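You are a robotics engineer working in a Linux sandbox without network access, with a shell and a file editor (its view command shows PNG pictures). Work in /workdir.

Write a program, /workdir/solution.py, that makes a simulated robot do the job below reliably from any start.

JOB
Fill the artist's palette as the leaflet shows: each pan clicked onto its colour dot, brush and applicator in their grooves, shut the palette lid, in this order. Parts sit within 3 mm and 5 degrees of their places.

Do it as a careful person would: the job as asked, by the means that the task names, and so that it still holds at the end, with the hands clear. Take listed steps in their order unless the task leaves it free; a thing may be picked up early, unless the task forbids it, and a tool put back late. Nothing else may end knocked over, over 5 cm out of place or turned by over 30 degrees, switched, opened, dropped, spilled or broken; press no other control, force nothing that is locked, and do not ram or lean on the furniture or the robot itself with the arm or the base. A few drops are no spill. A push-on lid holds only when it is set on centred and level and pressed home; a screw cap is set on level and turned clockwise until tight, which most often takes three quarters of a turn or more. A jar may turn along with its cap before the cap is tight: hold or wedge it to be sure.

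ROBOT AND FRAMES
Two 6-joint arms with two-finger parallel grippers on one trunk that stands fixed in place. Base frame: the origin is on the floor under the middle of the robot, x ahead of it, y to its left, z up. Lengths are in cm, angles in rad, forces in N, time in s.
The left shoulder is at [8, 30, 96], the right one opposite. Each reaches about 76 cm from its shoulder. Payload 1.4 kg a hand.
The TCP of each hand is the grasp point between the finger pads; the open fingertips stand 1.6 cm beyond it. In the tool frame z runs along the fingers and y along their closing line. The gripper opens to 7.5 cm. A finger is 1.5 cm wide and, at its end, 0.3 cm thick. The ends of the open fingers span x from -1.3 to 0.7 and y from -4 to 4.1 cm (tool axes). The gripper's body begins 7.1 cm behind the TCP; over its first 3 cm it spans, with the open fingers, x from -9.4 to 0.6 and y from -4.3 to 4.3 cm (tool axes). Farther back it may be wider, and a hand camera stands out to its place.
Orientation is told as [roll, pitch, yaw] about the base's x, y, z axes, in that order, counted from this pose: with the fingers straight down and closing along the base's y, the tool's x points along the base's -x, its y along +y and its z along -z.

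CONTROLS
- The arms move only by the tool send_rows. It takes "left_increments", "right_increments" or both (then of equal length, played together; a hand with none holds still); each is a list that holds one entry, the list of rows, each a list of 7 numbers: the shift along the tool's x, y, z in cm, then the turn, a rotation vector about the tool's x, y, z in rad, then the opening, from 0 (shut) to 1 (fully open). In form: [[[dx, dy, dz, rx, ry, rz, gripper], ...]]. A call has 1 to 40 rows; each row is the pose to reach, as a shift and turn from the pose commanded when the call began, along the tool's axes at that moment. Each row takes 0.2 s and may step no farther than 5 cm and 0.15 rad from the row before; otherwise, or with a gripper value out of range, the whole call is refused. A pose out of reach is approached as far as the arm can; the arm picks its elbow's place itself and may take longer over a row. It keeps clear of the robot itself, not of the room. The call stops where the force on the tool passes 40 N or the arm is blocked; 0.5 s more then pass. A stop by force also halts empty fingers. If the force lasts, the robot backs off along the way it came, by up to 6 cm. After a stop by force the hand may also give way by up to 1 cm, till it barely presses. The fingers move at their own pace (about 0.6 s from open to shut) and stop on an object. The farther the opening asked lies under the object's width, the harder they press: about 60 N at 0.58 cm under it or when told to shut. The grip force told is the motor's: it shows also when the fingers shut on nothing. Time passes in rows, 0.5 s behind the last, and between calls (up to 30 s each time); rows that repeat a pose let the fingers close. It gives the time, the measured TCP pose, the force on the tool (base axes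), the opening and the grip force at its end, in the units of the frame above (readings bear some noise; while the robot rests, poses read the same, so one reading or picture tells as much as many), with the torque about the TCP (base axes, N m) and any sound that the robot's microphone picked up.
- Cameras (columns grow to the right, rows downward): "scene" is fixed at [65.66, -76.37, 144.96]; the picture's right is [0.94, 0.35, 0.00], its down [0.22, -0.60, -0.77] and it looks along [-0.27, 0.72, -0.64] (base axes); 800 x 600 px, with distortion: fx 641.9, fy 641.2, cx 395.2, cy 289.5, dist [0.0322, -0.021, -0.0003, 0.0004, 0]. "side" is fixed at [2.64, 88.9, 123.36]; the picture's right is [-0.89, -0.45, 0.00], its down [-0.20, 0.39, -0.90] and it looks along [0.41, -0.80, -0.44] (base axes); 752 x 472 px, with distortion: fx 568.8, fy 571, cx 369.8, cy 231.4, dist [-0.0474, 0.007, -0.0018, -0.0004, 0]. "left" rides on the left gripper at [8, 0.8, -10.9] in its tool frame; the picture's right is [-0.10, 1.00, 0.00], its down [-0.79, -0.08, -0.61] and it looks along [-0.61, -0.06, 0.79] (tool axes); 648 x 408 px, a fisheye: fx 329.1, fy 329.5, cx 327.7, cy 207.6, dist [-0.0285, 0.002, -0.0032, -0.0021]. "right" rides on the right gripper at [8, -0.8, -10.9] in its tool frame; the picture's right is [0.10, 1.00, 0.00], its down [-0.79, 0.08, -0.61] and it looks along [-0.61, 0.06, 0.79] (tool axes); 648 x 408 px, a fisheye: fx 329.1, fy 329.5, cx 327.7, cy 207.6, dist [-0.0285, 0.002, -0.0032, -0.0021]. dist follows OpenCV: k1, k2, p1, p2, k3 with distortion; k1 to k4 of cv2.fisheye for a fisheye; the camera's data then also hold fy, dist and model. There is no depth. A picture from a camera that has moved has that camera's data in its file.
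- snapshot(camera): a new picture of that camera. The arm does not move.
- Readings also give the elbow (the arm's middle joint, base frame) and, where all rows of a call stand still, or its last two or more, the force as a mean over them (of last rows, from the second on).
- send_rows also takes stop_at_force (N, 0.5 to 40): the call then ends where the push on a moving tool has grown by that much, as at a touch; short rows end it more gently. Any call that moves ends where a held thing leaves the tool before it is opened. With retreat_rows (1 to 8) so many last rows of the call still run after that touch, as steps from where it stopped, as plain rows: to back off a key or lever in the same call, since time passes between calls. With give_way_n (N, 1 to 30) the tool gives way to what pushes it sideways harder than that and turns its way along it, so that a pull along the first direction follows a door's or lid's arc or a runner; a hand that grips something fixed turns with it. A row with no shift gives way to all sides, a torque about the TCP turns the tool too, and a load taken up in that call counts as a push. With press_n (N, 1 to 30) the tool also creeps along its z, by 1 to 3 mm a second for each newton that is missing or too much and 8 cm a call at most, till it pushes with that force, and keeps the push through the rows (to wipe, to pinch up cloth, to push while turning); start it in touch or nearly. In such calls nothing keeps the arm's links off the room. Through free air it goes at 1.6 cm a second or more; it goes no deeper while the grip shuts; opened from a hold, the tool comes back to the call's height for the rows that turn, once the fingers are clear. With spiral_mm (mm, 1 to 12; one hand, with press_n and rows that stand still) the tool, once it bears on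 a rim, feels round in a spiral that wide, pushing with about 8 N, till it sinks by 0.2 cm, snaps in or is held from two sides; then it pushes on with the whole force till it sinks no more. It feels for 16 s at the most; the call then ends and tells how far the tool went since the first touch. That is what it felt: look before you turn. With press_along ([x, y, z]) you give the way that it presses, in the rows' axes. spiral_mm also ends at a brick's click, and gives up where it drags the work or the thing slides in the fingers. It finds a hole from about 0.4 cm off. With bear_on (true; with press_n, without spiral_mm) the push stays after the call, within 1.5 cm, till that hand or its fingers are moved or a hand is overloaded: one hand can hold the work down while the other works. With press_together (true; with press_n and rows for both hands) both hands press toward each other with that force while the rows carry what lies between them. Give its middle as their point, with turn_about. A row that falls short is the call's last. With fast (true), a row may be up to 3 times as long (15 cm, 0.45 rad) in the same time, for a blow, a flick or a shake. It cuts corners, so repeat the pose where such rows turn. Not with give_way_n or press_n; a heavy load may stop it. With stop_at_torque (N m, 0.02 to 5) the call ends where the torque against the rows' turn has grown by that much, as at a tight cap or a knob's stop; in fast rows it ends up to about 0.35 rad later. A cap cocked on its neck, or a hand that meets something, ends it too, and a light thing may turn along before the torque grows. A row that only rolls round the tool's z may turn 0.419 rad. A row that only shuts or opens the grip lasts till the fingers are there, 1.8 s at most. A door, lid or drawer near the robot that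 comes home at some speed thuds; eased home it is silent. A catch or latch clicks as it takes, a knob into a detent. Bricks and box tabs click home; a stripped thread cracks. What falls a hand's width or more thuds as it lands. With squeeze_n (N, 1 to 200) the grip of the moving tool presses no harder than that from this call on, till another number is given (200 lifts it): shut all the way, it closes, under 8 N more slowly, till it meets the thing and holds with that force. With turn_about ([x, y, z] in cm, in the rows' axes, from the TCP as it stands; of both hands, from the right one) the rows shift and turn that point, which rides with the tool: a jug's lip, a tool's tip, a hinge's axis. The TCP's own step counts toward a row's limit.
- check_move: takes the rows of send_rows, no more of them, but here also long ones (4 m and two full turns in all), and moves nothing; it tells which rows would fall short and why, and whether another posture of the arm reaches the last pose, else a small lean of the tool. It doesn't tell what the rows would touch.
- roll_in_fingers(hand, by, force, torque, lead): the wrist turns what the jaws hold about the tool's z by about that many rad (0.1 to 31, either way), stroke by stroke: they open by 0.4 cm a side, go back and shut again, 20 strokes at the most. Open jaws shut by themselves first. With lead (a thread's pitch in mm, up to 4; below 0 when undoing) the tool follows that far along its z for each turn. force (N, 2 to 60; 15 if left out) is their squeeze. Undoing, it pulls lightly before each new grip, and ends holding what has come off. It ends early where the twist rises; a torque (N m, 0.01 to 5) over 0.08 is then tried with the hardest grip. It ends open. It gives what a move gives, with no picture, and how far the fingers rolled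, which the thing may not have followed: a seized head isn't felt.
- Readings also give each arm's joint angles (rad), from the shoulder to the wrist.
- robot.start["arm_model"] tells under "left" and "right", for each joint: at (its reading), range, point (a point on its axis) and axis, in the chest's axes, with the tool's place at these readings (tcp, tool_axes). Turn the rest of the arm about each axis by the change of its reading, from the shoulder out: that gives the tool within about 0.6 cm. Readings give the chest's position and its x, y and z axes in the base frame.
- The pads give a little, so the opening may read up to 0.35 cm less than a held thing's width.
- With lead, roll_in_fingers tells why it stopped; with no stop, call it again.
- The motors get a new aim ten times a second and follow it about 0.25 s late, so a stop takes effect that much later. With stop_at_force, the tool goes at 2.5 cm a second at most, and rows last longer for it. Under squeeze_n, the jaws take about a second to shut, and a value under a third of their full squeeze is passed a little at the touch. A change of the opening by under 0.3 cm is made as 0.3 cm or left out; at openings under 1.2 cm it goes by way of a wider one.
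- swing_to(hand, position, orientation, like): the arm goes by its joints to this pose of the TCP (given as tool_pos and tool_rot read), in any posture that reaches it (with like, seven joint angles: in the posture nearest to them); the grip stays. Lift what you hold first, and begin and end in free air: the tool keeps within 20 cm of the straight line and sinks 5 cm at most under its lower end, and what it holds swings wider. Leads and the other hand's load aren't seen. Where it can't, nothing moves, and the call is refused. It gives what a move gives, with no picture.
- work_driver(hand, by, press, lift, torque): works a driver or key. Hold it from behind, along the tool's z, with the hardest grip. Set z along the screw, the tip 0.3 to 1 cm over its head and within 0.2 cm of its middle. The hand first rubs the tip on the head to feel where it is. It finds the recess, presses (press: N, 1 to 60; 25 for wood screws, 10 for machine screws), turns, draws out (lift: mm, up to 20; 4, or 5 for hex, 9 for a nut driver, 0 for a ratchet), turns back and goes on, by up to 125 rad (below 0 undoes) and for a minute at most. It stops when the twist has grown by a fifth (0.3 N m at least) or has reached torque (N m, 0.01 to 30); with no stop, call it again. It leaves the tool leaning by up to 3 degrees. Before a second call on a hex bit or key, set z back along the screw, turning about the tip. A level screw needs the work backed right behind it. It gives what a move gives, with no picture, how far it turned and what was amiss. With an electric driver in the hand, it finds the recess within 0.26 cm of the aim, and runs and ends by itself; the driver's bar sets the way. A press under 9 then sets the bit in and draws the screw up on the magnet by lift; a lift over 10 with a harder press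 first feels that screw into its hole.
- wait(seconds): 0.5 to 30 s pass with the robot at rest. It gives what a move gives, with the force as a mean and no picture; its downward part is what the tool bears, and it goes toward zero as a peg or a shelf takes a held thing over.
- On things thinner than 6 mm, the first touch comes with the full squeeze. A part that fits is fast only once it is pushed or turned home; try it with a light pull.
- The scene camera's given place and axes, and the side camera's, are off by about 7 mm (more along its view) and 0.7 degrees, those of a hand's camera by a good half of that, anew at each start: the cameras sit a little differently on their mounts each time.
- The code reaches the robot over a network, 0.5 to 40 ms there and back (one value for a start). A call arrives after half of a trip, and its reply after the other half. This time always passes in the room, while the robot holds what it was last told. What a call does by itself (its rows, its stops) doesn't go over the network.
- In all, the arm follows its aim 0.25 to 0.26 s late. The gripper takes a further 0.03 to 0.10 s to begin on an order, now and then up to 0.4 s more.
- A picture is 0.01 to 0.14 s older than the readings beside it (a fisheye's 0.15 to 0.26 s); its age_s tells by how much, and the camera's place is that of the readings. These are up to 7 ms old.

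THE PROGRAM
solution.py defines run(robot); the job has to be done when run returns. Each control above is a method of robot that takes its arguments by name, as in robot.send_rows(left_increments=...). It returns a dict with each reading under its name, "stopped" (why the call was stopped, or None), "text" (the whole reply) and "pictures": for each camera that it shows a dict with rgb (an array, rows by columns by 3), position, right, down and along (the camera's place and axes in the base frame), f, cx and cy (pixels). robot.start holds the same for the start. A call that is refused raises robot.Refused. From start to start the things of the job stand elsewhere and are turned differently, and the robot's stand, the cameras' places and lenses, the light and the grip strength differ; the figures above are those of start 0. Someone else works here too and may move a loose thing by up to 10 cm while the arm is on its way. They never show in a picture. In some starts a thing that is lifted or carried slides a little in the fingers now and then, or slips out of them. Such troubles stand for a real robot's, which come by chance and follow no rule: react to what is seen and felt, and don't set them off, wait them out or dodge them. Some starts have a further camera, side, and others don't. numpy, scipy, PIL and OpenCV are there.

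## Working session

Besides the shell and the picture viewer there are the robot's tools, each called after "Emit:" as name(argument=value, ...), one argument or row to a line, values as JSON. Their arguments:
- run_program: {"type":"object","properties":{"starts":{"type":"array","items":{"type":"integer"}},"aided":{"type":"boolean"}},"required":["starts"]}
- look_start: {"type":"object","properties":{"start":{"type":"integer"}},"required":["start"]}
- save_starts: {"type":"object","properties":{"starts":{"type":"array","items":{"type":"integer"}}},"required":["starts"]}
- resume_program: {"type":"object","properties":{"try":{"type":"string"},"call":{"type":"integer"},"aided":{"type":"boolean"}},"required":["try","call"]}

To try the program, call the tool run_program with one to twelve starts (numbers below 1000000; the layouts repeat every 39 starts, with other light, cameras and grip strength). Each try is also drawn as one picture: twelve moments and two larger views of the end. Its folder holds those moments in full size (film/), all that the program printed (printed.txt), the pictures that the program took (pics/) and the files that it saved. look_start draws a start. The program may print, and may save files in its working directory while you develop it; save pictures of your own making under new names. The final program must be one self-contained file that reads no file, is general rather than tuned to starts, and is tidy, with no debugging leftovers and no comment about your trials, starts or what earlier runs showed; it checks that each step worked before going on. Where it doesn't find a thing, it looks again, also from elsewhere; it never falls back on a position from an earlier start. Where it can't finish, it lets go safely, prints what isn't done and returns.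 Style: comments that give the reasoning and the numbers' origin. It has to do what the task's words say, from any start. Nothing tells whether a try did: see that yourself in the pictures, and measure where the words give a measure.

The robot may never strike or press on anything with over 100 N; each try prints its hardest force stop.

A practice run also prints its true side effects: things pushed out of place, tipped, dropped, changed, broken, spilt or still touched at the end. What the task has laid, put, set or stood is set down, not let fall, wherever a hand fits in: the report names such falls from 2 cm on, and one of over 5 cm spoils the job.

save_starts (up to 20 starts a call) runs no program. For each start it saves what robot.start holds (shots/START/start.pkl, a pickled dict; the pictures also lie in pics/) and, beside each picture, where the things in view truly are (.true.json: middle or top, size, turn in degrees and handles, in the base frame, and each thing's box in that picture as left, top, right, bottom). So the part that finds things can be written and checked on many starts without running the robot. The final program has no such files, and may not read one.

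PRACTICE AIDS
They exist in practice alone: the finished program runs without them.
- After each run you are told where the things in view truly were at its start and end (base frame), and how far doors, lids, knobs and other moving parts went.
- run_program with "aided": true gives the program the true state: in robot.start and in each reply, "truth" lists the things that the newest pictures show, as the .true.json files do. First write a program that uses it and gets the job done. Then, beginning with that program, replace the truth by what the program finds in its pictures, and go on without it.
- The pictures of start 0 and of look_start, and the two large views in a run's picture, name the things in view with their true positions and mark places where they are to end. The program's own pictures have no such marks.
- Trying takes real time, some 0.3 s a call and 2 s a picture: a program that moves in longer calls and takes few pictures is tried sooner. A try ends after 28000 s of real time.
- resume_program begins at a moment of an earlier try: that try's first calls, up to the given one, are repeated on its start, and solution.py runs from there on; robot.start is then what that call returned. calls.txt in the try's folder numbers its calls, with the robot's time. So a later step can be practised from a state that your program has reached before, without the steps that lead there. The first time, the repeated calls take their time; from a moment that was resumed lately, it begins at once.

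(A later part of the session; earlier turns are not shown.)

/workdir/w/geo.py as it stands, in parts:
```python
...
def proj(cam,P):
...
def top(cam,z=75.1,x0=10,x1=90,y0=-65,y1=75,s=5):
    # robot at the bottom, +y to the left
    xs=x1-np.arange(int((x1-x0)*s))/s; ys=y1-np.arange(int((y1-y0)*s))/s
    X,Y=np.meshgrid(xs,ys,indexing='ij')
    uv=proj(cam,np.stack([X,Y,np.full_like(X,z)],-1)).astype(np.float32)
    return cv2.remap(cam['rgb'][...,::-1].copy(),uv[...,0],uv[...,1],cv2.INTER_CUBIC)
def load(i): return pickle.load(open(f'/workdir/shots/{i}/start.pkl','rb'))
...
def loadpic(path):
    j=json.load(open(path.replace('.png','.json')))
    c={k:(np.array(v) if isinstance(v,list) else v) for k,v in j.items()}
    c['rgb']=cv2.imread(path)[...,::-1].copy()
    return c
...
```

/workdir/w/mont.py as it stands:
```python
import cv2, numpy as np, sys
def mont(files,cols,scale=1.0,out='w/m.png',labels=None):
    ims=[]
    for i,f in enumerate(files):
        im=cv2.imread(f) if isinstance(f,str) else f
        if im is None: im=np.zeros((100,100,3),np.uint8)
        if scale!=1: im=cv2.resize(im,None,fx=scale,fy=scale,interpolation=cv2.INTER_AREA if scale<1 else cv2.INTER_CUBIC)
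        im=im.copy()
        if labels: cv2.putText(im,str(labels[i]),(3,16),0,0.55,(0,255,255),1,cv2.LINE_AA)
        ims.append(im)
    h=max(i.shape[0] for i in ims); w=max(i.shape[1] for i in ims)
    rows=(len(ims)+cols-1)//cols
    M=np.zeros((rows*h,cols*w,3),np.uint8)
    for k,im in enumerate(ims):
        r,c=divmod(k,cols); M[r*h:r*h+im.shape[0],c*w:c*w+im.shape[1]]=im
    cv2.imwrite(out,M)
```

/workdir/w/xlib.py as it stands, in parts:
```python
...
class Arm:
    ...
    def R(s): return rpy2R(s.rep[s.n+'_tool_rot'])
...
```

View /workdir/w/c0.png

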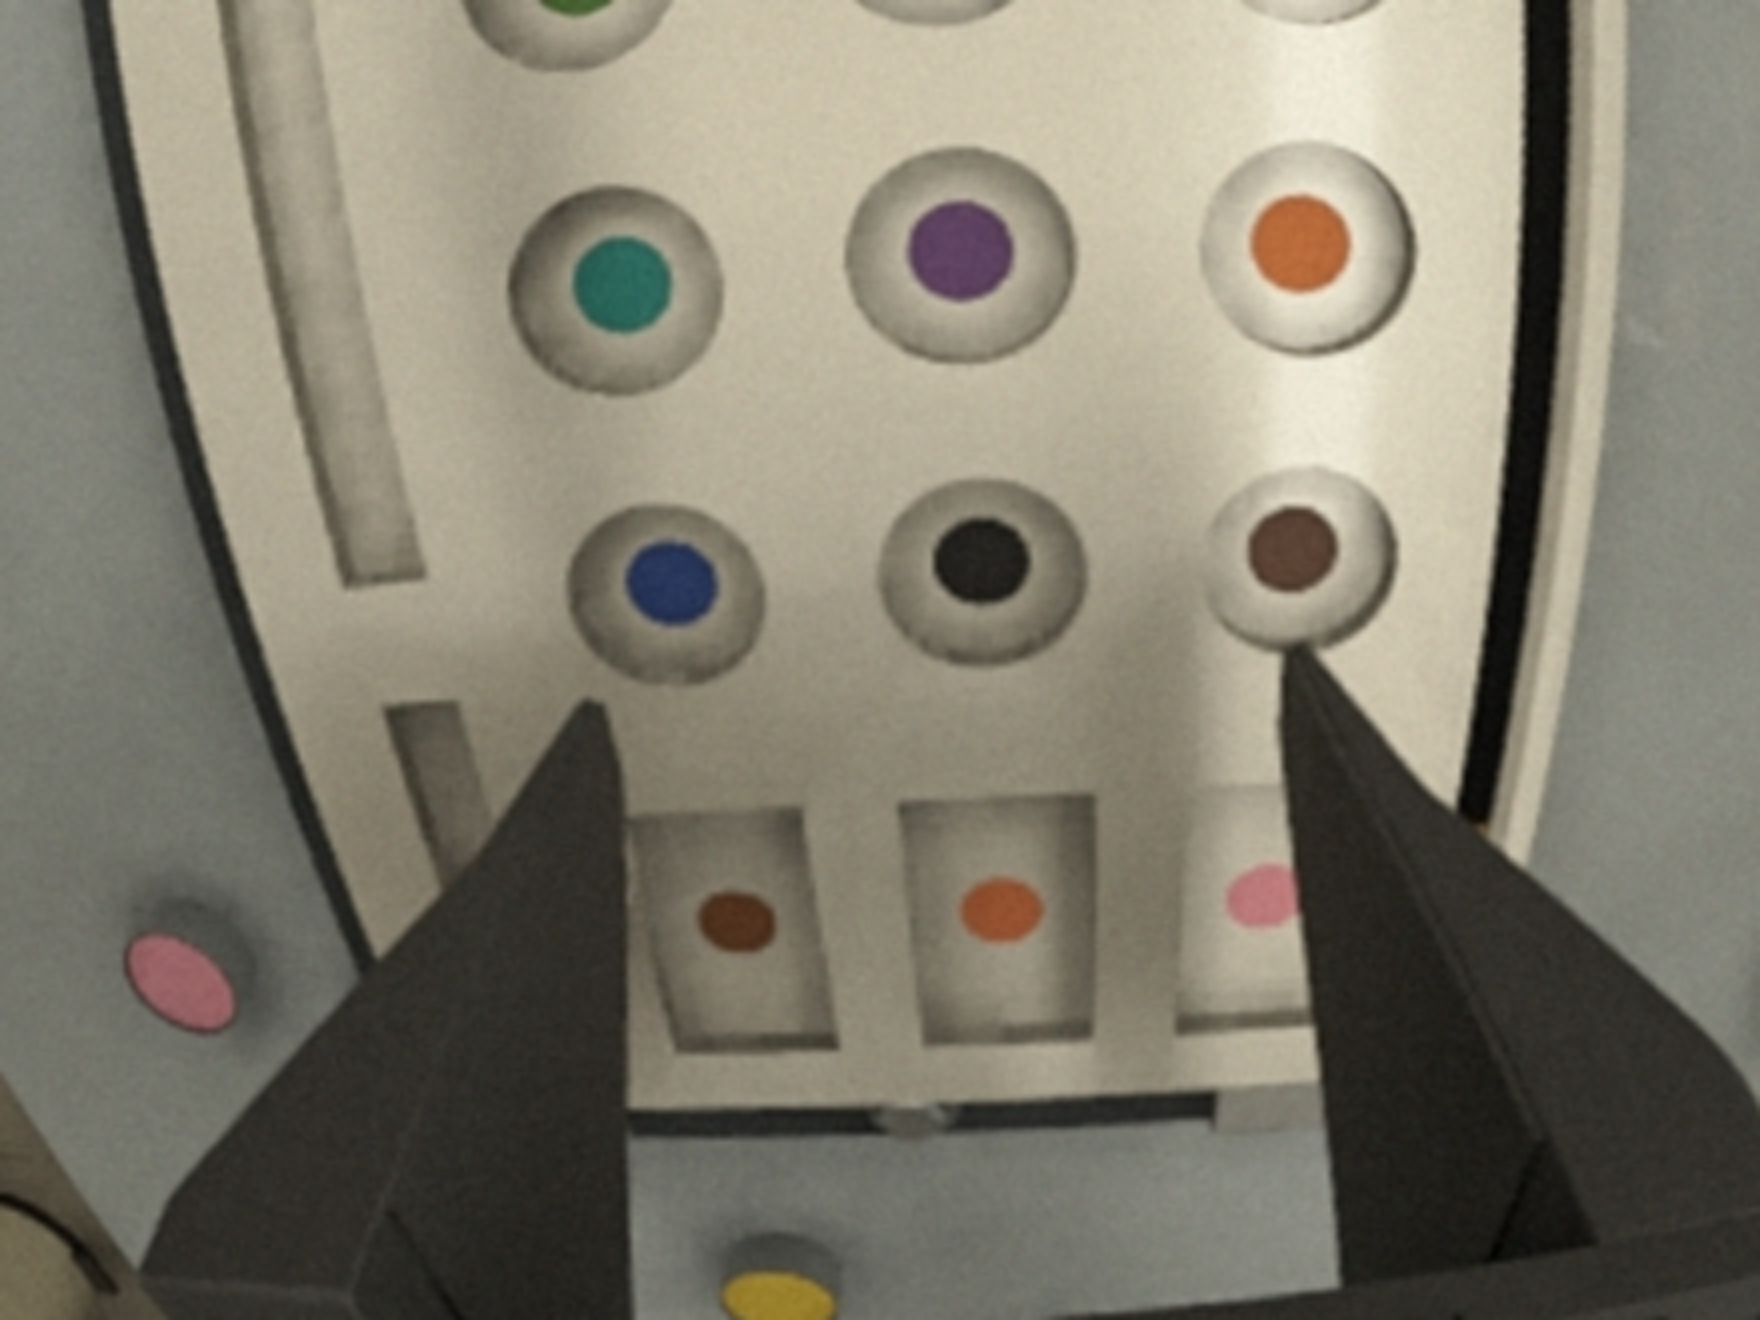

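View /workdir/w/c1.png

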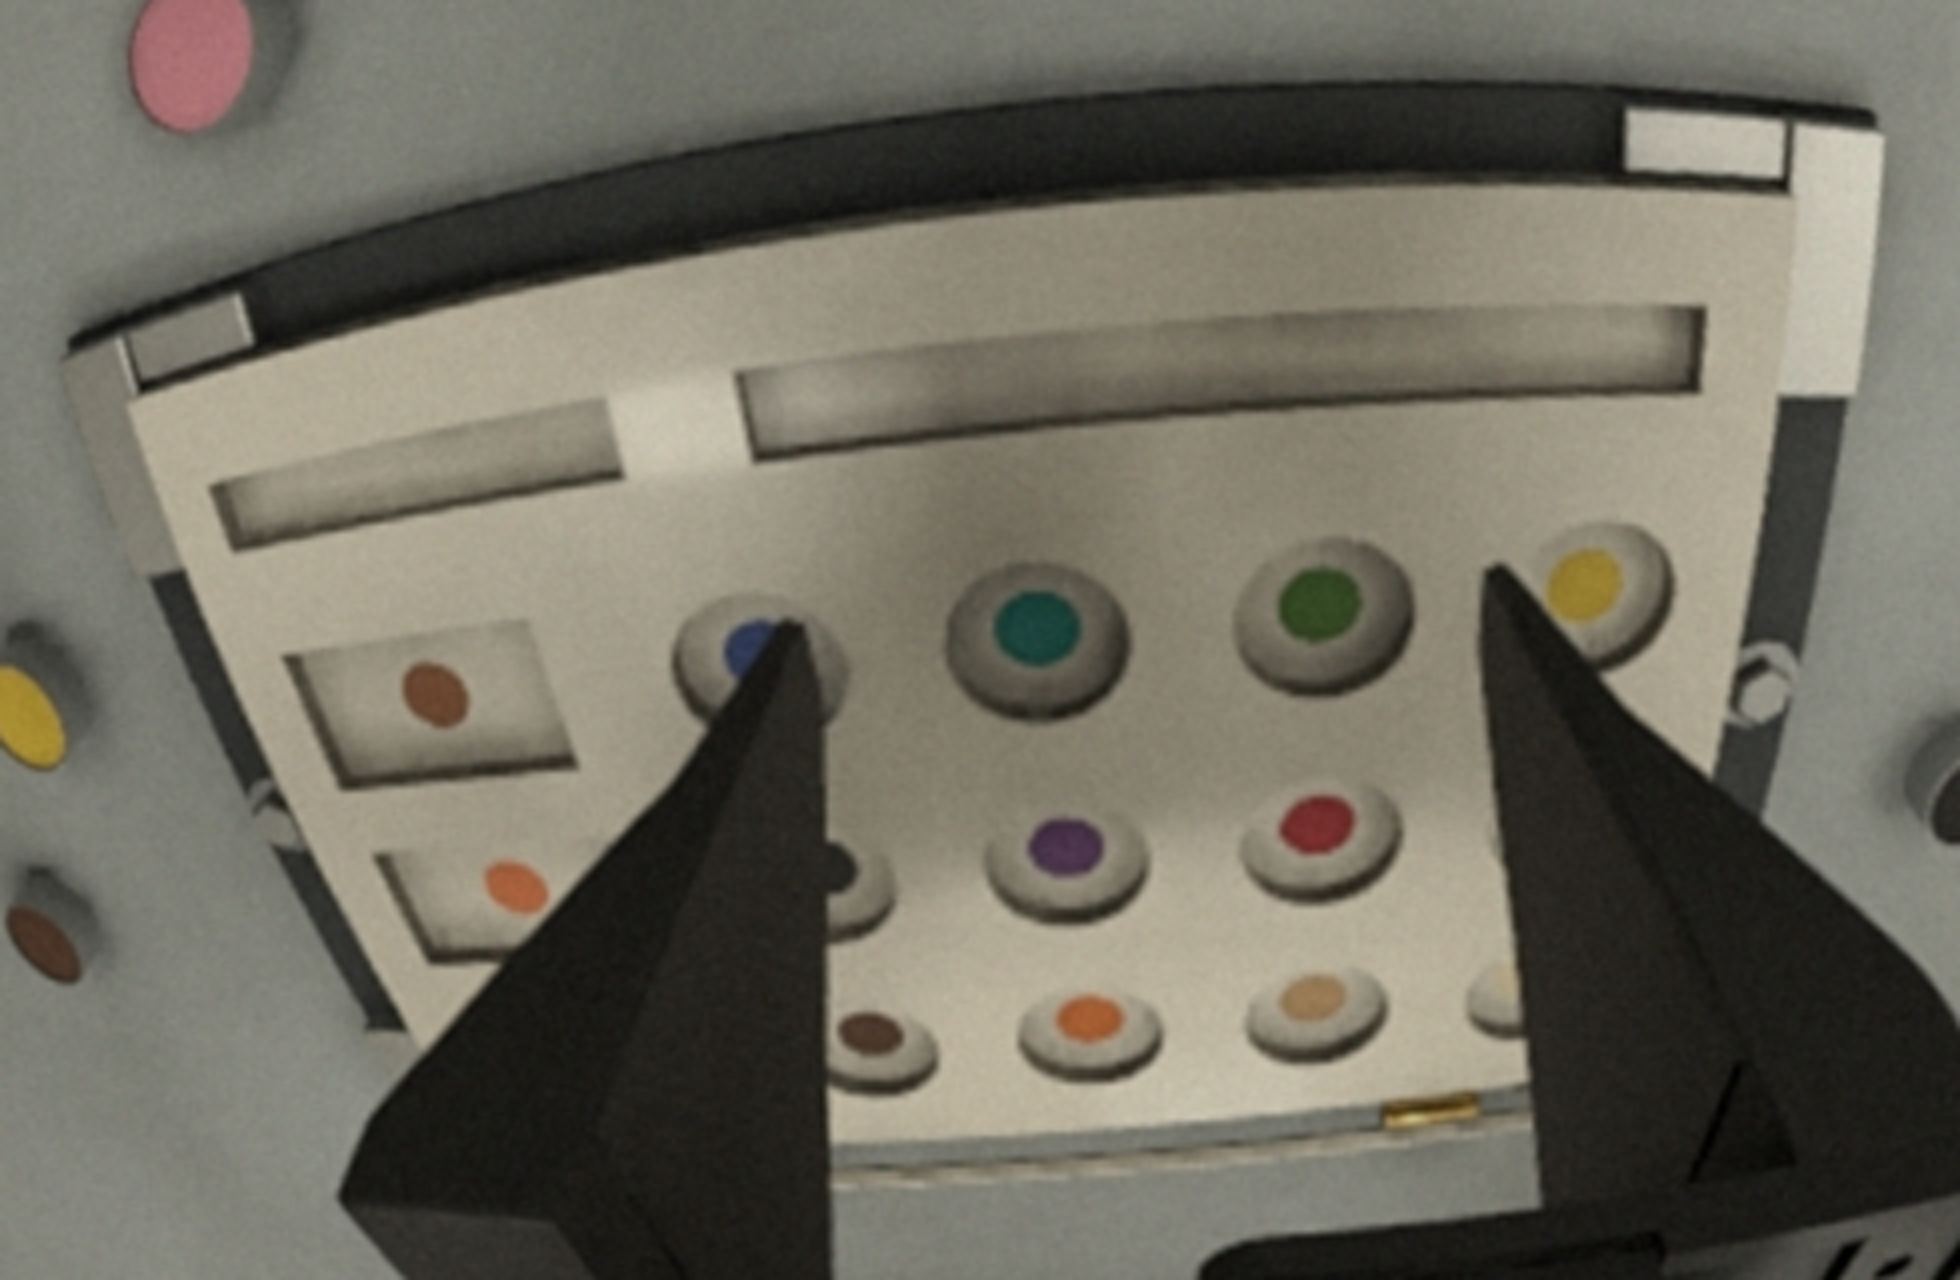

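```bash
cd /workdir; cat >> w/geo.py <<'E'
from scipy.spatial.transform import Rotation as Rot
from scipy.optimize import least_squares
def moved(cam,x):
    c=dict(cam); R=Rot.from_rotvec(x[3:6]).as_matrix()
    c['position']=cam['position']+x[:3]
    for k in('right','down','along'): c[k]=R@cam[k]
    return c
def ortho(cam):
    M=np.stack([cam['right'],cam['down'],cam['along']],1); U,_,V=np.linalg.svd(M); M=U@V
    c=dict(cam); c['right'],c['down'],c['along']=M.T; return c
def sample(img,uv):
    sh=uv.shape[:-1]; u=uv.reshape(-1,sh[-1],2).astype(np.float32)
    return cv2.remap(img,u[...,0],u[...,1],cv2.INTER_LINEAR,borderMode=cv2.BORDER_REPLICATE).reshape(*sh,-1)
def blob(cam,P,r,search=1.0):
    """centre of a uniformly coloured disc of radius r near P (on the plane z=P[2])"""
    img=cam['rgb'].astype(np.float32); P=np.array(P,float)
    for it in range(4):
        a=np.linspace(0,2*np.pi,36,endpoint=False); rr=np.linspace(0,r*1.7,35)
        Q=P+np.stack([np.cos(a)[:,None]*rr,np.sin(a)[:,None]*rr,np.zeros((36,35))],-1)
        S=sample(img,proj(cam,Q)); c=np.median(S[:,:8].reshape(-1,3),0)
        d=np.linalg.norm(S-c,axis=-1); out=np.median(d[:,-8:],axis=1)
        pts=[]
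        for i in range(36):
            k=np.argmax(d[i]>out[i]/2)
            if k>0:
                t=(out[i]/2-d[i,k-1])/(d[i,k]-d[i,k-1]); pts.append(Q[i,k-1]+t*(Q[i,k]-Q[i,k-1]))
        if len(pts)<20: return None
        pts=np.array(pts)[:,:2]
        f=least_squares(lambda x:np.linalg.norm(pts-x[:2],axis=1)-x[2],[P[0],P[1],r],loss='soft_l1',f_scale=0.02)
        P[:2]=f.x[:2]
    return P,f.x[2],np.sqrt(np.mean(f.fun**2)),c
E
python3 -c "
import sys; sys.path.insert(0,'w')
from mont import *; from geo import *
d='runs/003_start0/pics/'
ims=[top(loadpic(d+f'{i:03d}_left.png'),75.0,25,60,-15,25,15) for i in (2,4,22)]+[top(loadpic(d+'000_scene.png'),75.0,25,60,-15,25,15)]
mont(ims,2,1,'w/m0.png')
"
```

```text
(no output)
```

View /workdir/w/m0.png

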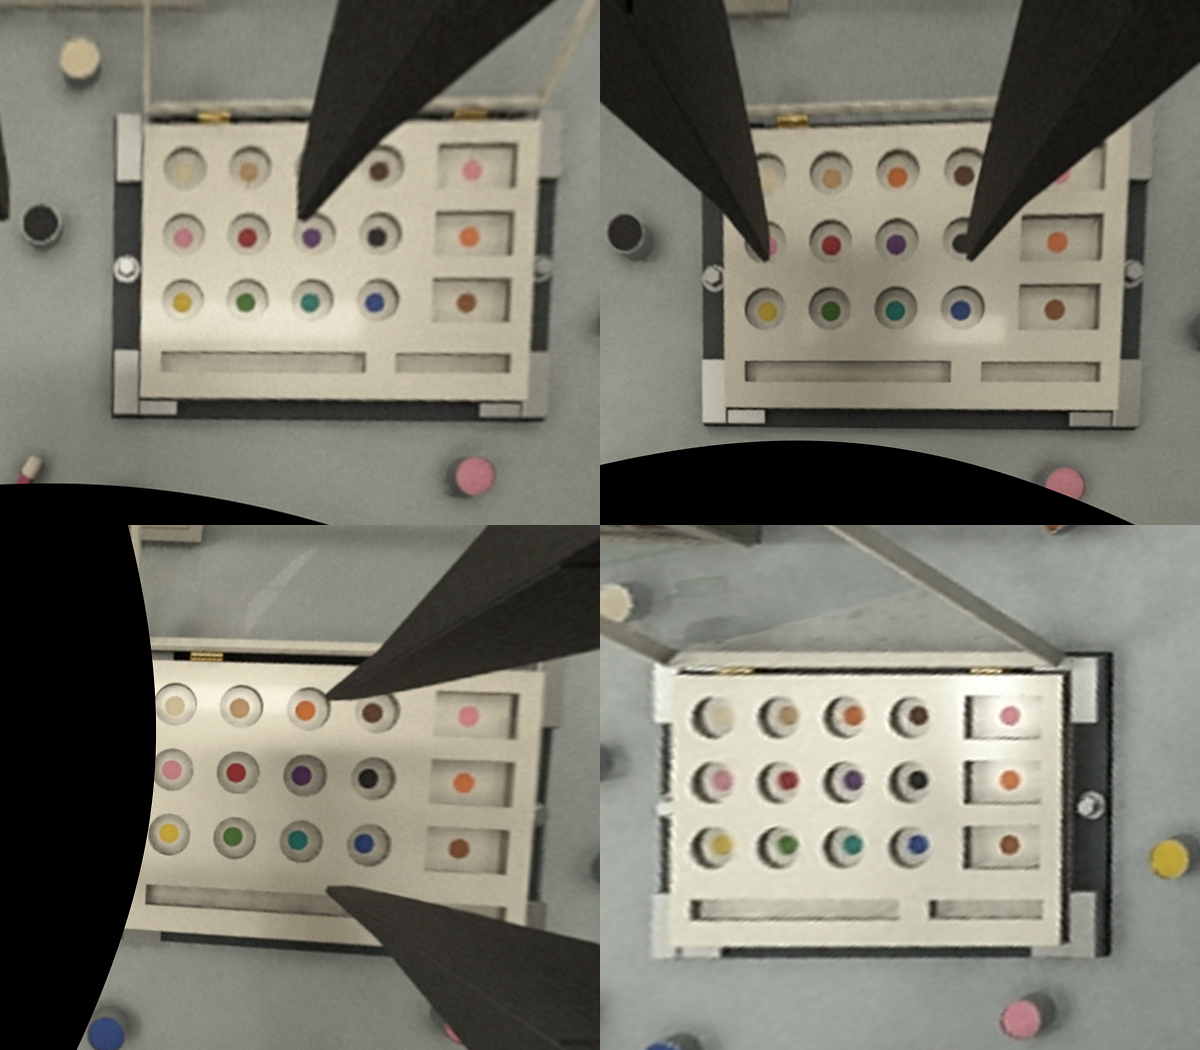

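```bash
cd /workdir; cat > w/ba.py <<'E'
import sys; sys.path.insert(0,'w')
from geo import *
from mont import *
T=pickle.load(open('w/T.pkl','rb'))[0]
d='runs/003_start0/pics/'
files=['002_left','004_left','008_left','010_left','018_left','022_left','026_left','000_scene','000_side']
cams=[ortho(loadpic(d+f+'.png')) for f in files]
# rough model
def dots(p):
    D=[]
    for r in range(3):
        for c in range(4): D.append([p[0]+(1-r)*p[3],p[1]-c*p[4],p[2]])
    for r in range(3): D.append([p[0]+(1-r)*p[3],p[1]-p[5],p[2]])
    return np.array(D)
p0=[43.5,14.5,75.0,4.3,4.3,19.2]
# manual seeds (u,v) for dots idx
seed={'002_left':{8:(311,122),11:(196,138),12:(173,206),14:(152,146),1:(282,196),5:(276,163)},
'004_left':{8:(425,121),11:(245,135),14:(172,147),1:(368,221),3:(266,229)},
'008_left':{8:(446,166),10:(309,177),14:(159,194),1:(378,270),3:(267,278)},
'010_left':{8:(449,177),11:(240,196),14:(157,205),12:(197,291),2:(323,285)},
'018_left':{8:(449,18),11:(205,40),12:(170,151),1:(366,124),14:(114,68)},
'022_left':{8:(276,22),0:(418,20),3:(406,198),14:(301,257),12:(400,255)},
'026_left':{10:(255,71),2:(425,61),3:(423,137),14:(284,230),13:(350,228)},
'000_scene':{8:(433.5,245),0:(478,254),12:(448,322),14:(398,309),6:(442,278)},
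'000_side':{8:(374,271),1:(343,250),12:(377,219),14:(416,228),6:(374,244)}}
obs=[]
pans=[t['centre'][:2]+[75.1] for n,t in T.items() if 'eye' in n]
for i,(f,c) in enumerate(zip(files,cams)):
    D=dots(p0); ids=list(seed[f]); uv=np.array(list(seed[f].values()),float)
    x=least_squares(lambda x:np.r_[(proj(moved(c,x),D[ids])-uv).ravel(),x[:3]*.5,x[3:]*20],np.zeros(6)).x
    c=cams[i]=moved(c,x)
    for k in range(15):
        u=proj(c,D[k])
        if not(8<u[0]<c['rgb'].shape[1]-8 and 8<u[1]<c['rgb'].shape[0]-8): continue
        b=blob(c,D[k],0.6)
        if b and b[2]<0.05 and abs(b[1]-0.6)<0.08 and np.linalg.norm(b[0]-D[k])<0.4: obs.append((i,'d',k,proj(c,b[0]),b[1]))
    for k,P in enumerate(pans):
        u=proj(c,P)
        if not(8<u[0]<c['rgb'].shape[1]-8 and 8<u[1]<c['rgb'].shape[0]-8): continue
        b=blob(c,P,1.2)
        if b and b[2]<0.1 and abs(b[1]-1.22)<0.12 and np.linalg.norm(b[0]-P)<1.2: obs.append((i,'p',k,proj(c,b[0]),b[1]))
print(len(obs))
pans=np.array(pans)
def res(x):
    p=x[:6]; yaw=x[6]; dp=x[7:7+24].reshape(12,2); cs=[moved(c,x[31+6*i:37+6*i]) for i,c in enumerate(cams)]
    D=dots(p); D=(D-D[4])@Rot.from_rotvec([0,0,yaw]).as_matrix().T+D[4]
    P=pans+np.c_[dp,np.zeros(12)]
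    r=[(proj(cs[i],(D if t=='d' else P)[k])-uv)/(0.15 if t=='d' else 0.4) for i,t,k,uv,_ in obs]
    return np.r_[np.ravel(r),dp.ravel()/0.03]
f=least_squares(res,np.r_[p0,0,np.zeros(24+6*len(cams))],loss='soft_l1')
print(f.x[:7].round(3), np.sqrt(np.diag(np.linalg.inv(f.jac.T@f.jac)))[:7].round(3))
r=f.fun[:2*len(obs)].reshape(-1,2)
for i in range(len(cams)):
    print(files[i],[(o[1],o[2],round(float(np.linalg.norm(q)),1),round(float(o[4]),2)) for o,q in zip(obs,r) if o[0]==i])
cs=[moved(c,f.x[31+6*i:37+6*i]) for i,c in enumerate(cams)]
for fn,c in zip(files,cs):
    c0=ortho(loadpic(d+fn+'.png'))
    M=lambda c:np.stack([c['right'],c['down'],c['along']],1)
    print(fn,(c['position']-c0['position']).round(2),np.degrees(Rot.from_matrix(M(c)@M(c0).T).as_rotvec()).round(2))
pickle.dump((files,cs,f.x[:7]),open('w/ba0.pkl','wb'))
E
python3 w/ba.py
```

```text
131
[43.28  14.755 74.917  4.21   4.208 18.538  0.   ] [0.025 0.025 0.025 0.007 0.007 0.031 0.001]
002_left [('d', 1, 0.1, 0.63), ('d', 3, 0.1, 0.63), ('d', 4, 0.1, 0.65), ('d', 5, 0.5, 0.63), ('d', 6, 0.3, 0.63), ('d', 7, 0.5, 0.63), ('d', 8, 0.9, 0.63), ('d', 9, 0.7, 0.63), ('d', 10, 0.3, 0.63), ('d', 11, 0.5, 0.64), ('d', 12, 0.2, 0.64), ('d', 13, 0.1, 0.64), ('d', 14, 0.4, 0.64), ('p', 0, 0.9, 1.24), ('p', 2, 0.3, 1.12), ('p', 4, 1.2, 1.18), ('p', 5, 0.3, 1.14), ('p', 7, 0.6, 1.14), ('p', 9, 0.9, 1.11)]
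004_left [('d', 1, 0.3, 0.63), ('d', 2, 0.4, 0.64), ('d', 3, 0.1, 0.64), ('d', 5, 0.2, 0.63), ('d', 6, 0.5, 0.64), ('d', 8, 0.5, 0.62), ('d', 9, 0.2, 0.64), ('d', 10, 0.4, 0.64), ('d', 11, 0.5, 0.65), ('d', 13, 0.5, 0.66), ('d', 14, 1.0, 0.67), ('p', 5, 0.3, 1.14), ('p', 7, 0.4, 1.13)]
008_left [('d', 1, 0.9, 0.65), ('d', 2, 0.5, 0.64), ('d', 3, 1.1, 0.63), ('d', 5, 0.5, 0.64), ('d', 6, 0.5, 0.65), ('d', 9, 0.1, 0.64), ('d', 10, 0.3, 0.65), ('d', 13, 0.1, 0.65), ('d', 14, 0.4, 0.66), ('p', 4, 0.7, 1.22), ('p', 5, 0.5, 1.19), ('p', 7, 0.7, 1.18)]
010_left [('d', 2, 0.7, 0.64), ('d', 4, 0.5, 0.64), ('d', 6, 3.1, 0.62), ('d', 8, 0.5, 0.63), ('d', 11, 0.7, 0.65), ('d', 12, 0.6, 0.65), ('d', 13, 0.1, 0.65), ('d', 14, 0.5, 0.66), ('p', 4, 0.5, 1.24), ('p', 5, 0.4, 1.17), ('p', 7, 0.4, 1.17)]
018_left [('d', 1, 0.1, 0.65), ('d', 2, 0.8, 0.64), ('d', 3, 0.5, 0.65), ('d', 4, 0.4, 0.64), ('d', 5, 0.3, 0.64), ('d', 6, 0.1, 0.65), ('d', 7, 0.2, 0.65), ('d', 8, 0.8, 0.63), ('d', 9, 0.3, 0.64), ('d', 10, 0.2, 0.65), ('d', 11, 0.2, 0.65), ('d', 12, 0.9, 0.65), ('d', 13, 0.4, 0.66), ('d', 14, 1.6, 0.66), ('p', 0, 1.5, 1.17), ('p', 5, 0.6, 1.19), ('p', 7, 0.5, 1.19)]
022_left [('d', 0, 1.1, 0.65), ('d', 1, 0.6, 0.65), ('d', 2, 0.6, 0.65), ('d', 3, 0.1, 0.65), ('d', 4, 0.7, 0.65), ('d', 5, 0.3, 0.64), ('d', 6, 0.7, 0.65), ('d', 7, 0.2, 0.65), ('d', 8, 0.8, 0.64), ('d', 9, 0.3, 0.64), ('d', 10, 0.2, 0.64), ('d', 11, 0.5, 0.65), ('d', 12, 0.5, 0.65), ('d', 13, 0.3, 0.64), ('d', 14, 0.5, 0.65), ('p', 11, 1.4, 1.29)]
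026_left [('d', 2, 0.5, 0.64), ('d', 3, 0.5, 0.65), ('d', 6, 0.4, 0.64), ('d', 7, 0.3, 0.65), ('d', 10, 0.5, 0.64), ('d', 11, 0.2, 0.65), ('d', 13, 0.7, 0.66), ('d', 14, 0.5, 0.67), ('p', 4, 2.2, 1.17)]
000_scene [('d', 1, 0.2, 0.65), ('d', 2, 0.2, 0.65), ('d', 3, 0.3, 0.64), ('d', 4, 0.1, 0.68), ('d', 5, 0.4, 0.65), ('d', 6, 0.3, 0.66), ('d', 7, 0.7, 0.64), ('d', 8, 0.5, 0.63), ('d', 9, 0.4, 0.65), ('d', 10, 0.4, 0.65), ('d', 11, 0.7, 0.65), ('d', 12, 0.5, 0.65), ('d', 13, 0.1, 0.64), ('d', 14, 0.2, 0.64), ('p', 0, 1.8, 1.23), ('p', 2, 0.1, 1.2), ('p', 4, 1.8, 1.15), ('p', 5, 0.4, 1.16), ('p', 7, 0.4, 1.14), ('p', 11, 0.8, 1.23)]
000_side [('d', 3, 1.4, 0.53), ('d', 4, 0.4, 0.59), ('d', 8, 0.4, 0.56), ('d', 9, 0.8, 0.55), ('d', 11, 0.6, 0.57), ('d', 12, 0.6, 0.58), ('d', 13, 0.1, 0.58), ('d', 14, 0.4, 0.6), ('p', 0, 1.2, 1.14), ('p', 2, 0.3, 1.2), ('p', 5, 0.8, 1.19), ('p', 7, 0.3, 1.2), ('p', 9, 0.6, 1.19), ('p', 11, 0.3, 1.25)]
002_left [0.5  0.66 0.53] [1.91 2.39 0.81]
004_left [ 0.78 -0.1  -0.15] [2.53 2.23 0.71]
008_left [ 1.17 -0.08  0.49] [2.73 2.42 0.72]
010_left [ 1.   -0.08 -0.19] [2.53 2.06 0.8 ]
018_left [ 0.76  0.05 -0.42] [2.34 2.25 1.  ]
022_left [-0.    0.32 -0.18] [2.36 1.33 2.68]
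026_left [0.43 0.94 0.09] [2.89 1.51 0.84]
000_scene [-0.28  0.73 -0.84] [-0.51 -0.17  0.11]
000_side [-0.42  0.3  -0.09] [ 0.31  0.13 -0.07]
```

```bash
cd /workdir; cat > w/rim.py <<'E'
import sys; sys.path.insert(0,'w')
from geo import *
from mont import *
files,cs,p=pickle.load(open('w/ba0.pkl','rb'))
o=np.array([p[0],p[1],p[2]])  # pink dot (row 1, col 0)
# edge measurement on the plane dz above the dots
def edge(c,P,n,w=0.35):
    img=c['rgb'].astype(np.float32).mean(-1,keepdims=True)
    t=np.linspace(-w,w,41); S=sample(img,proj(c,P[:,None]+n[:,None]*t[:,None]))[...,0]
    return t,S
for dz in (0.3,0.35,0.4,0.45):
  out=[]
  for f,c in zip(files[:7],cs):
    for r in range(3):
      for k in range(4):
        C=o+[(1-r)*4.21,-k*4.208,dz]
        u=proj(c,C)
        if not(30<u[0]<618 and 30<u[1]<380): continue
        a=np.linspace(0,2*np.pi,48,endpoint=False); n=np.c_[np.cos(a),np.sin(a),0*a]
        t,S=edge(c,C+1.4*n,n,0.25)
        if S.min()<45: continue
        G=np.diff(S,axis=1); G=cv2.GaussianBlur(G,(5,1),1); j=G.argmax(1); tt=(t[j]+t[j+1])/2; ok=G.max(1)>np.percentile(G.max(1),20)
        q=least_squares(lambda x:(tt-x[0]*n[:,0]-x[1]*n[:,1]-x[2])[ok],[0,0,0],loss='soft_l1',f_scale=.02)
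        v=(C-c['position']); v=v[:2]/-v[2]
        out.append([*q.x,*v])
  out=np.array(out); A=np.r_[out[:,3],out[:,4]]; b=np.r_[out[:,0],out[:,1]]
  print(dz,len(out),'radius',1.4+np.median(out[:,2]),'extra dz',(A@b)/(A@A),out[:,:2].mean(0))
ims=[]
for i in (0,1,3,5):
    im=top(cs[i],o[2]+0.38,o[0]-14,o[0]+10,o[1]-26,o[1]+6,30)
    for x in range(-14,11,1):
        cv2.line(im,(0,int((10-x)*30)),(8,int((10-x)*30)),(0,0,255)); cv2.putText(im,str(x),(10,int((10-x)*30)+4),0,0.35,(0,0,255))
    for y in range(-26,7,1):
        cv2.line(im,(int((6-y)*30),0),(int((6-y)*30),8),(0,0,255)); cv2.putText(im,str(y),(int((6-y)*30)-8,20),0,0.35,(0,0,255))
    ims.append(im)
mont(ims,2,1,'w/m0.png')
E
python3 w/rim.py
```

```text
0.3 27 radius 1.3727944162205323 extra dz 0.1472357217172841 [ 0.04878365 -0.02577133]
0.35 27 radius 1.3693472309187211 extra dz 0.10216144765852263 [ 0.03525852 -0.01572292]
0.4 28 radius 1.3653487428101934 extra dz 0.04893119340795857 [ 0.01735921 -0.00408148]
0.45 28 radius 1.3613507308650965 extra dz -0.002260654108559963 [0.00017505 0.00521177]
```

View /workdir/w/m0.png

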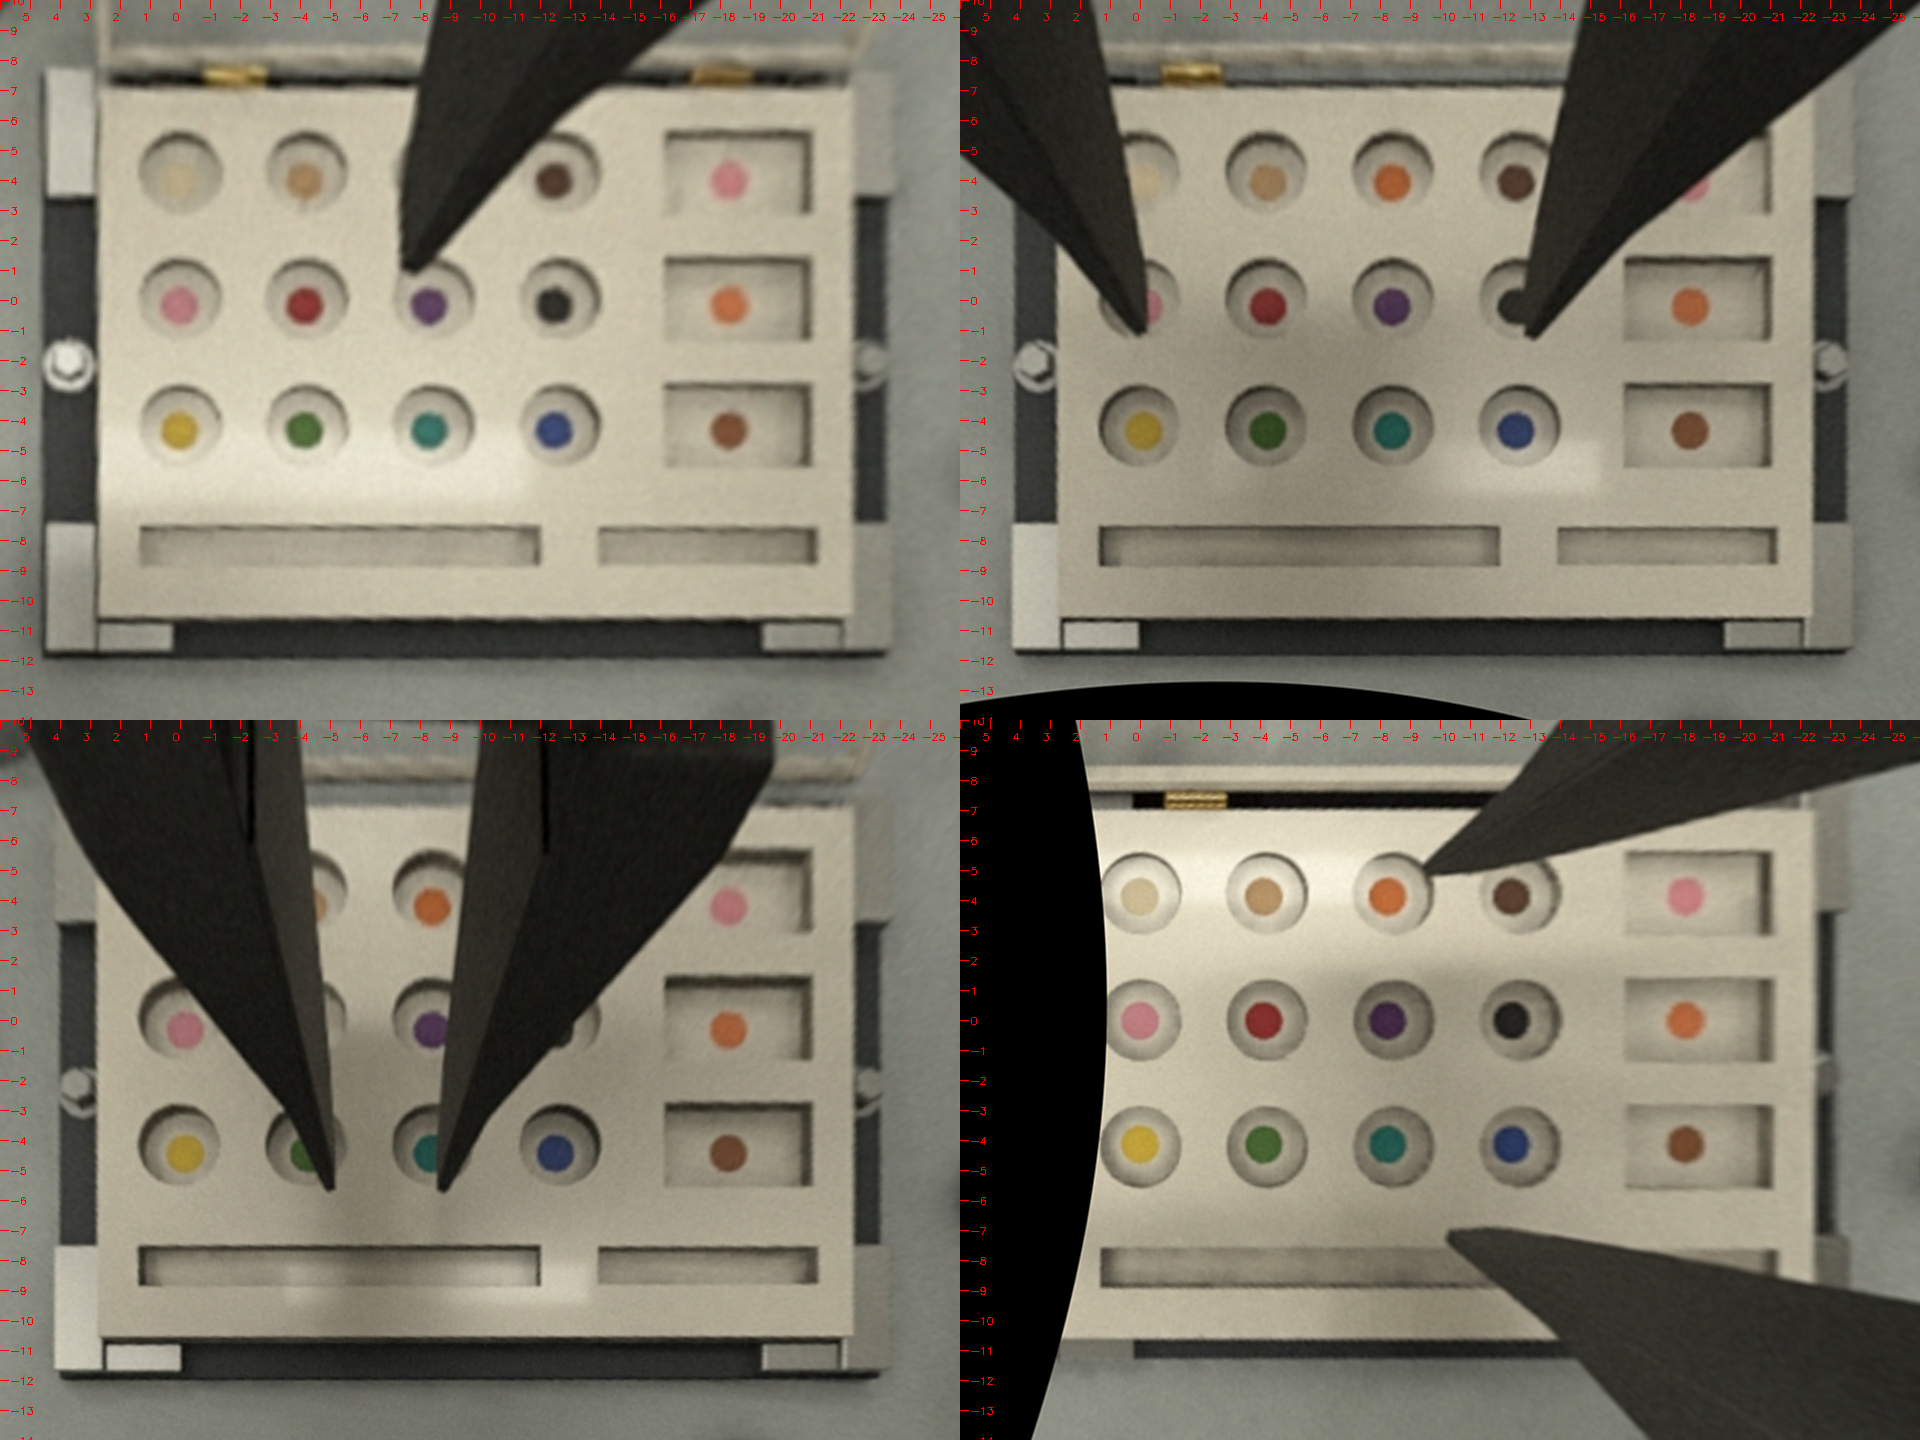

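```bash
cd /workdir; cat > w/pal.py <<'E'
import sys; sys.path.insert(0,'/workdir/w')
from geo import *
COL=np.array([[225,208,165],[200,155,105],[215,110,50],[90,55,45],[220,130,150],[170,35,45],[105,60,125],[35,35,35],[210,175,45],[70,120,45],[25,130,115],[45,70,150],[225,130,145],[220,115,60],[135,78,50]],float)
DOT=np.array([[(1-r)*4.2,-c*4.2] for r in range(3) for c in range(4)]+[[(1-r)*4.2,-18.5] for r in range(3)])
def template(s):
    x1,x0,y1,y0=7.0,-11.8,4.2,-23.8
    k=6; xs=x1-(np.arange(int((x1-x0)*s)*k)-(k-1)/2)/s/k; ys=y1-(np.arange(int((y1-y0)*s)*k)-(k-1)/2)/s/k
    X,Y=np.meshgrid(xs,ys,indexing='ij'); im=np.full(X.shape+(3,),70.,np.float32)
    im[(X>-10.55)&(Y<2.7)&(Y>-22.3)]=(220,215,200)
    im[(abs(X+8.17)<.66)&(((Y<1.35)&(Y>-11.95))|((Y<-13.9)&(Y>-21.2)))]=(160,155,140)
    for i,(d,c) in enumerate(zip(DOT,COL)):
        r=np.hypot(X-d[0],Y-d[1])
        im[r<1.36 if i<12 else (abs(X-d[0])<1.41)&(abs(Y-d[1])<2.46)]=(165,160,145); im[r<.65]=c
    return cv2.resize(im,None,fx=1/k,fy=1/k,interpolation=cv2.INTER_AREA),x1,y1
def findpal(cam):
    s=4; T,x1,y1=template(s); im=top(cam,75.3,15,80,-30,50,s)[...,::-1].astype(np.float32)
    m=cv2.matchTemplate(im,T,cv2.TM_CCOEFF_NORMED); i,j=np.unravel_index(m.argmax(),m.shape)
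    return np.array([80-i/s-x1,50-j/s-y1]),m.max()
if __name__=='__main__':
    T=pickle.load(open('w/T.pkl','rb')); out={}
    for i in range(40):
        s=load(i); cs={}; obs=[]; o=[]
        for n in('scene','side'):
            c=ortho(s['pictures'][n]); P=np.array([t['centre'][:2]+[75.1] for k,t in T[i].items() if 'eye' in k])
            tj=json.load(open(f'shots/{i}/pics/000_{n}.true.json'))['things']
            Pb=np.array([t['centre'] for t in tj if 'eye' in t['name']]); ub=np.array([[(t['box'][0]+t['box'][2])/2,(t['box'][1]+t['box'][3])/2] for t in tj if 'eye' in t['name']])
            if len(Pb)<4: continue
            c=moved(c,least_squares(lambda x:np.r_[(proj(moved(c,x),Pb)-ub).ravel(),x[:3]*.5,x[3:]*30],np.zeros(6),loss='soft_l1').x)
            cs[n]=c; o.append((*findpal(c),n))
        o.sort(key=lambda a:-a[1]); out[i]=(o[0][0],cs)
        print(i,[(a[0].round(1).tolist(),round(float(a[1]),2),a[2]) for a in o])
    pickle.dump(out,open('w/palpos.pkl','wb'))
E
python3 w/pal.py
```

```text
0 [([43.5, 14.6], 0.77, 'side'), ([43.0, 15.0], 0.66, 'scene')]
1 [([48.2, 14.8], 0.79, 'scene'), ([48.0, 15.0], 0.62, 'side')]
2 [([53.0, 4.8], 0.76, 'scene'), ([53.5, 4.6], 0.75, 'side')]Traceback (most recent call last):
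  File "/workdir/w/pal.py", line 26, in <module>
    Pb=np.array([t['centre'] for t in tj if 'eye' in t['name']]); ub=np.array([[(t['box'][0]+t['box'][2])/2,(t['box'][1]+t['box'][3])/2] for t in tj if 'eye' in t['name']])
                                                                                 ~^^^^^^^
KeyError: 'box'
```

```bash
cd /workdir; sed -i "s/if 'eye' in t\['name'\]/if 'eye' in t['name'] and 'box' in t/g" w/pal.py; python3 w/pal.py; cat > w/lay.py <<'E'
import pickle,numpy as np,cv2
T=pickle.load(open('w/T.pkl','rb')); O=pickle.load(open('w/palpos.pkl','rb'))
s=10; im=np.full((750,1200,3),255,np.uint8)
def px(x,y): return (int((52-y)*s),int((42-x)*s))
cv2.rectangle(im,px(7,2.7),px(-10.55,-22.3),(0,0,0))
for x in range(-30,41,10): cv2.line(im,px(x,52),px(x,-68),(220,220,220)); cv2.putText(im,str(x),px(x,52),0,.5,(0,0,0))
for y in range(-60,51,10): cv2.line(im,px(42,y),px(-33,y),(220,220,220)); cv2.putText(im,str(y),px(40,y),0,.5,(0,0,0))
dm=[]
for i in T:
    o=O[i][0]; C=[]
    for n,t in T[i].items():
        c=np.array(t['centre'][:2])-o; C.append(c)
        if 'eye' in n: cv2.circle(im,px(*c),13,(200,100,0)); cv2.putText(im,str(i),px(c[0]-.4,c[1]+.8),0,.35,(0,0,0))
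        else:
            b=cv2.boxPoints(((0,0),t['size'][:2],t['yaw']))+c
            cv2.polylines(im,[np.array([px(*p) for p in b])],True,(0,0,200) if 'blusher' in n else (0,140,0)); cv2.putText(im,str(i),px(c[0]-.4,c[1]+.8),0,.35,(0,0,0))
    C=np.array(C); D=np.linalg.norm(C[:,None]-C,axis=-1)+np.eye(16)*99; dm.append(D.min())
print(np.round(dm,1))
cv2.imwrite('w/m0.png',im)
E
python3 w/lay.py
```

```text
0 [([43.5, 14.6], 0.77, 'side'), ([43.0, 15.0], 0.66, 'scene')]
1 [([48.2, 14.8], 0.79, 'scene'), ([48.0, 15.0], 0.62, 'side')]
2 [([53.0, 4.8], 0.76, 'scene'), ([53.5, 4.6], 0.75, 'side')]
3 [([38.2, 24.8], 0.8, 'scene'), ([38.5, 24.6], 0.78, 'side')]
4 [([43.2, 9.8], 0.83, 'scene'), ([43.5, 9.6], 0.75, 'side')]
5 [([53.5, 24.6], 0.7, 'side'), ([53.2, 25.0], 0.69, 'scene')]
6 [([53.2, 14.8], 0.76, 'scene'), ([53.5, 14.6], 0.76, 'side')]
7 [([53.0, 14.8], 0.66, 'side'), ([39.2, 33.0], 0.35, 'scene')]
8 [([48.2, 14.8], 0.83, 'scene'), ([48.5, 14.6], 0.76, 'side')]
9 [([38.2, 14.8], 0.81, 'scene'), ([38.5, 14.6], 0.76, 'side')]
10 [([43.2, 9.8], 0.87, 'scene'), ([43.5, 9.6], 0.77, 'side')]
11 [([53.0, 24.8], 0.83, 'scene'), ([53.5, 24.3], 0.75, 'side')]
12 [([53.2, 19.8], 0.79, 'scene'), ([53.5, 19.8], 0.73, 'side')]
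13 [([38.2, 4.6], 0.86, 'scene'), ([38.5, 4.6], 0.71, 'side')]
14 [([53.2, 19.8], 0.82, 'scene'), ([53.5, 19.6], 0.77, 'side')]
15 [([53.2, 9.8], 0.85, 'scene'), ([53.2, 9.6], 0.74, 'side')]
16 [([48.5, 24.8], 0.8, 'scene'), ([48.5, 24.6], 0.74, 'side')]
17 [([43.2, 24.8], 0.83, 'scene'), ([43.5, 24.6], 0.7, 'side')]
18 [([43.2, 19.8], 0.77, 'scene'), ([43.5, 19.6], 0.72, 'side')]
19 [([53.2, 14.8], 0.84, 'scene'), ([53.2, 14.6], 0.7, 'side')]
20 [([53.0, 9.8], 0.76, 'scene'), ([53.5, 9.6], 0.62, 'side')]
21 [([43.2, 14.8], 0.81, 'scene'), ([43.5, 14.6], 0.75, 'side')]
22 [([48.2, 14.8], 0.81, 'scene'), ([48.5, 14.6], 0.74, 'side')]
23 [([43.2, 24.8], 0.79, 'scene'), ([43.5, 24.6], 0.76, 'side')]
24 [([43.0, 19.8], 0.76, 'scene'), ([43.5, 19.6], 0.74, 'side')]
25 [([38.2, 4.8], 0.84, 'scene'), ([28.2, 43.8], 0.48, 'side')]
26 [([53.2, 14.8], 0.84, 'scene'), ([53.8, 14.3], 0.67, 'side')]
27 [([48.2, 24.8], 0.87, 'scene'), ([48.5, 24.6], 0.77, 'side')]
28 [([53.0, 14.8], 0.81, 'scene'), ([53.8, 14.6], 0.71, 'side')]
29 [([53.2, 14.8], 0.79, 'scene'), ([53.5, 14.6], 0.74, 'side')]
30 [([43.2, 14.8], 0.83, 'scene'), ([43.5, 14.6], 0.72, 'side')]
31 [([43.2, 19.8], 0.78, 'scene'), ([42.8, 20.0], 0.58, 'side')]
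32 [([43.2, 9.8], 0.84, 'scene'), ([43.5, 9.6], 0.77, 'side')]
33 [([48.2, 14.6], 0.75, 'side'), ([48.2, 14.8], 0.65, 'scene')]
34 [([43.2, 19.8], 0.85, 'scene'), ([43.5, 19.6], 0.76, 'side')]
35 [([43.0, 9.8], 0.77, 'scene'), ([43.5, 9.6], 0.71, 'side')]
36 [([53.2, 9.8], 0.79, 'scene'), ([53.5, 10.0], 0.68, 'side')]
37 [([48.2, 9.8], 0.8, 'scene'), ([48.5, 10.3], 0.69, 'side')]
38 [([43.2, 14.8], 0.81, 'scene'), ([43.2, 14.3], 0.74, 'side')]
39 [([43.0, 14.8], 0.83, 'scene'), ([43.5, 14.6], 0.76, 'side')]
[6.5 4.9 6.6 6.  6.2 5.5 4.8 6.6 5.1 6.  6.2 5.2 5.2 5.4 5.5 5.7 5.6 6.3
 5.3 7.1 6.6 5.3 5.  5.  7.  5.2 7.4 6.5 5.4 5.8 5.2 6.1 6.3 5.  5.5 5.6
 6.7 6.3 6.1 6.5]
```

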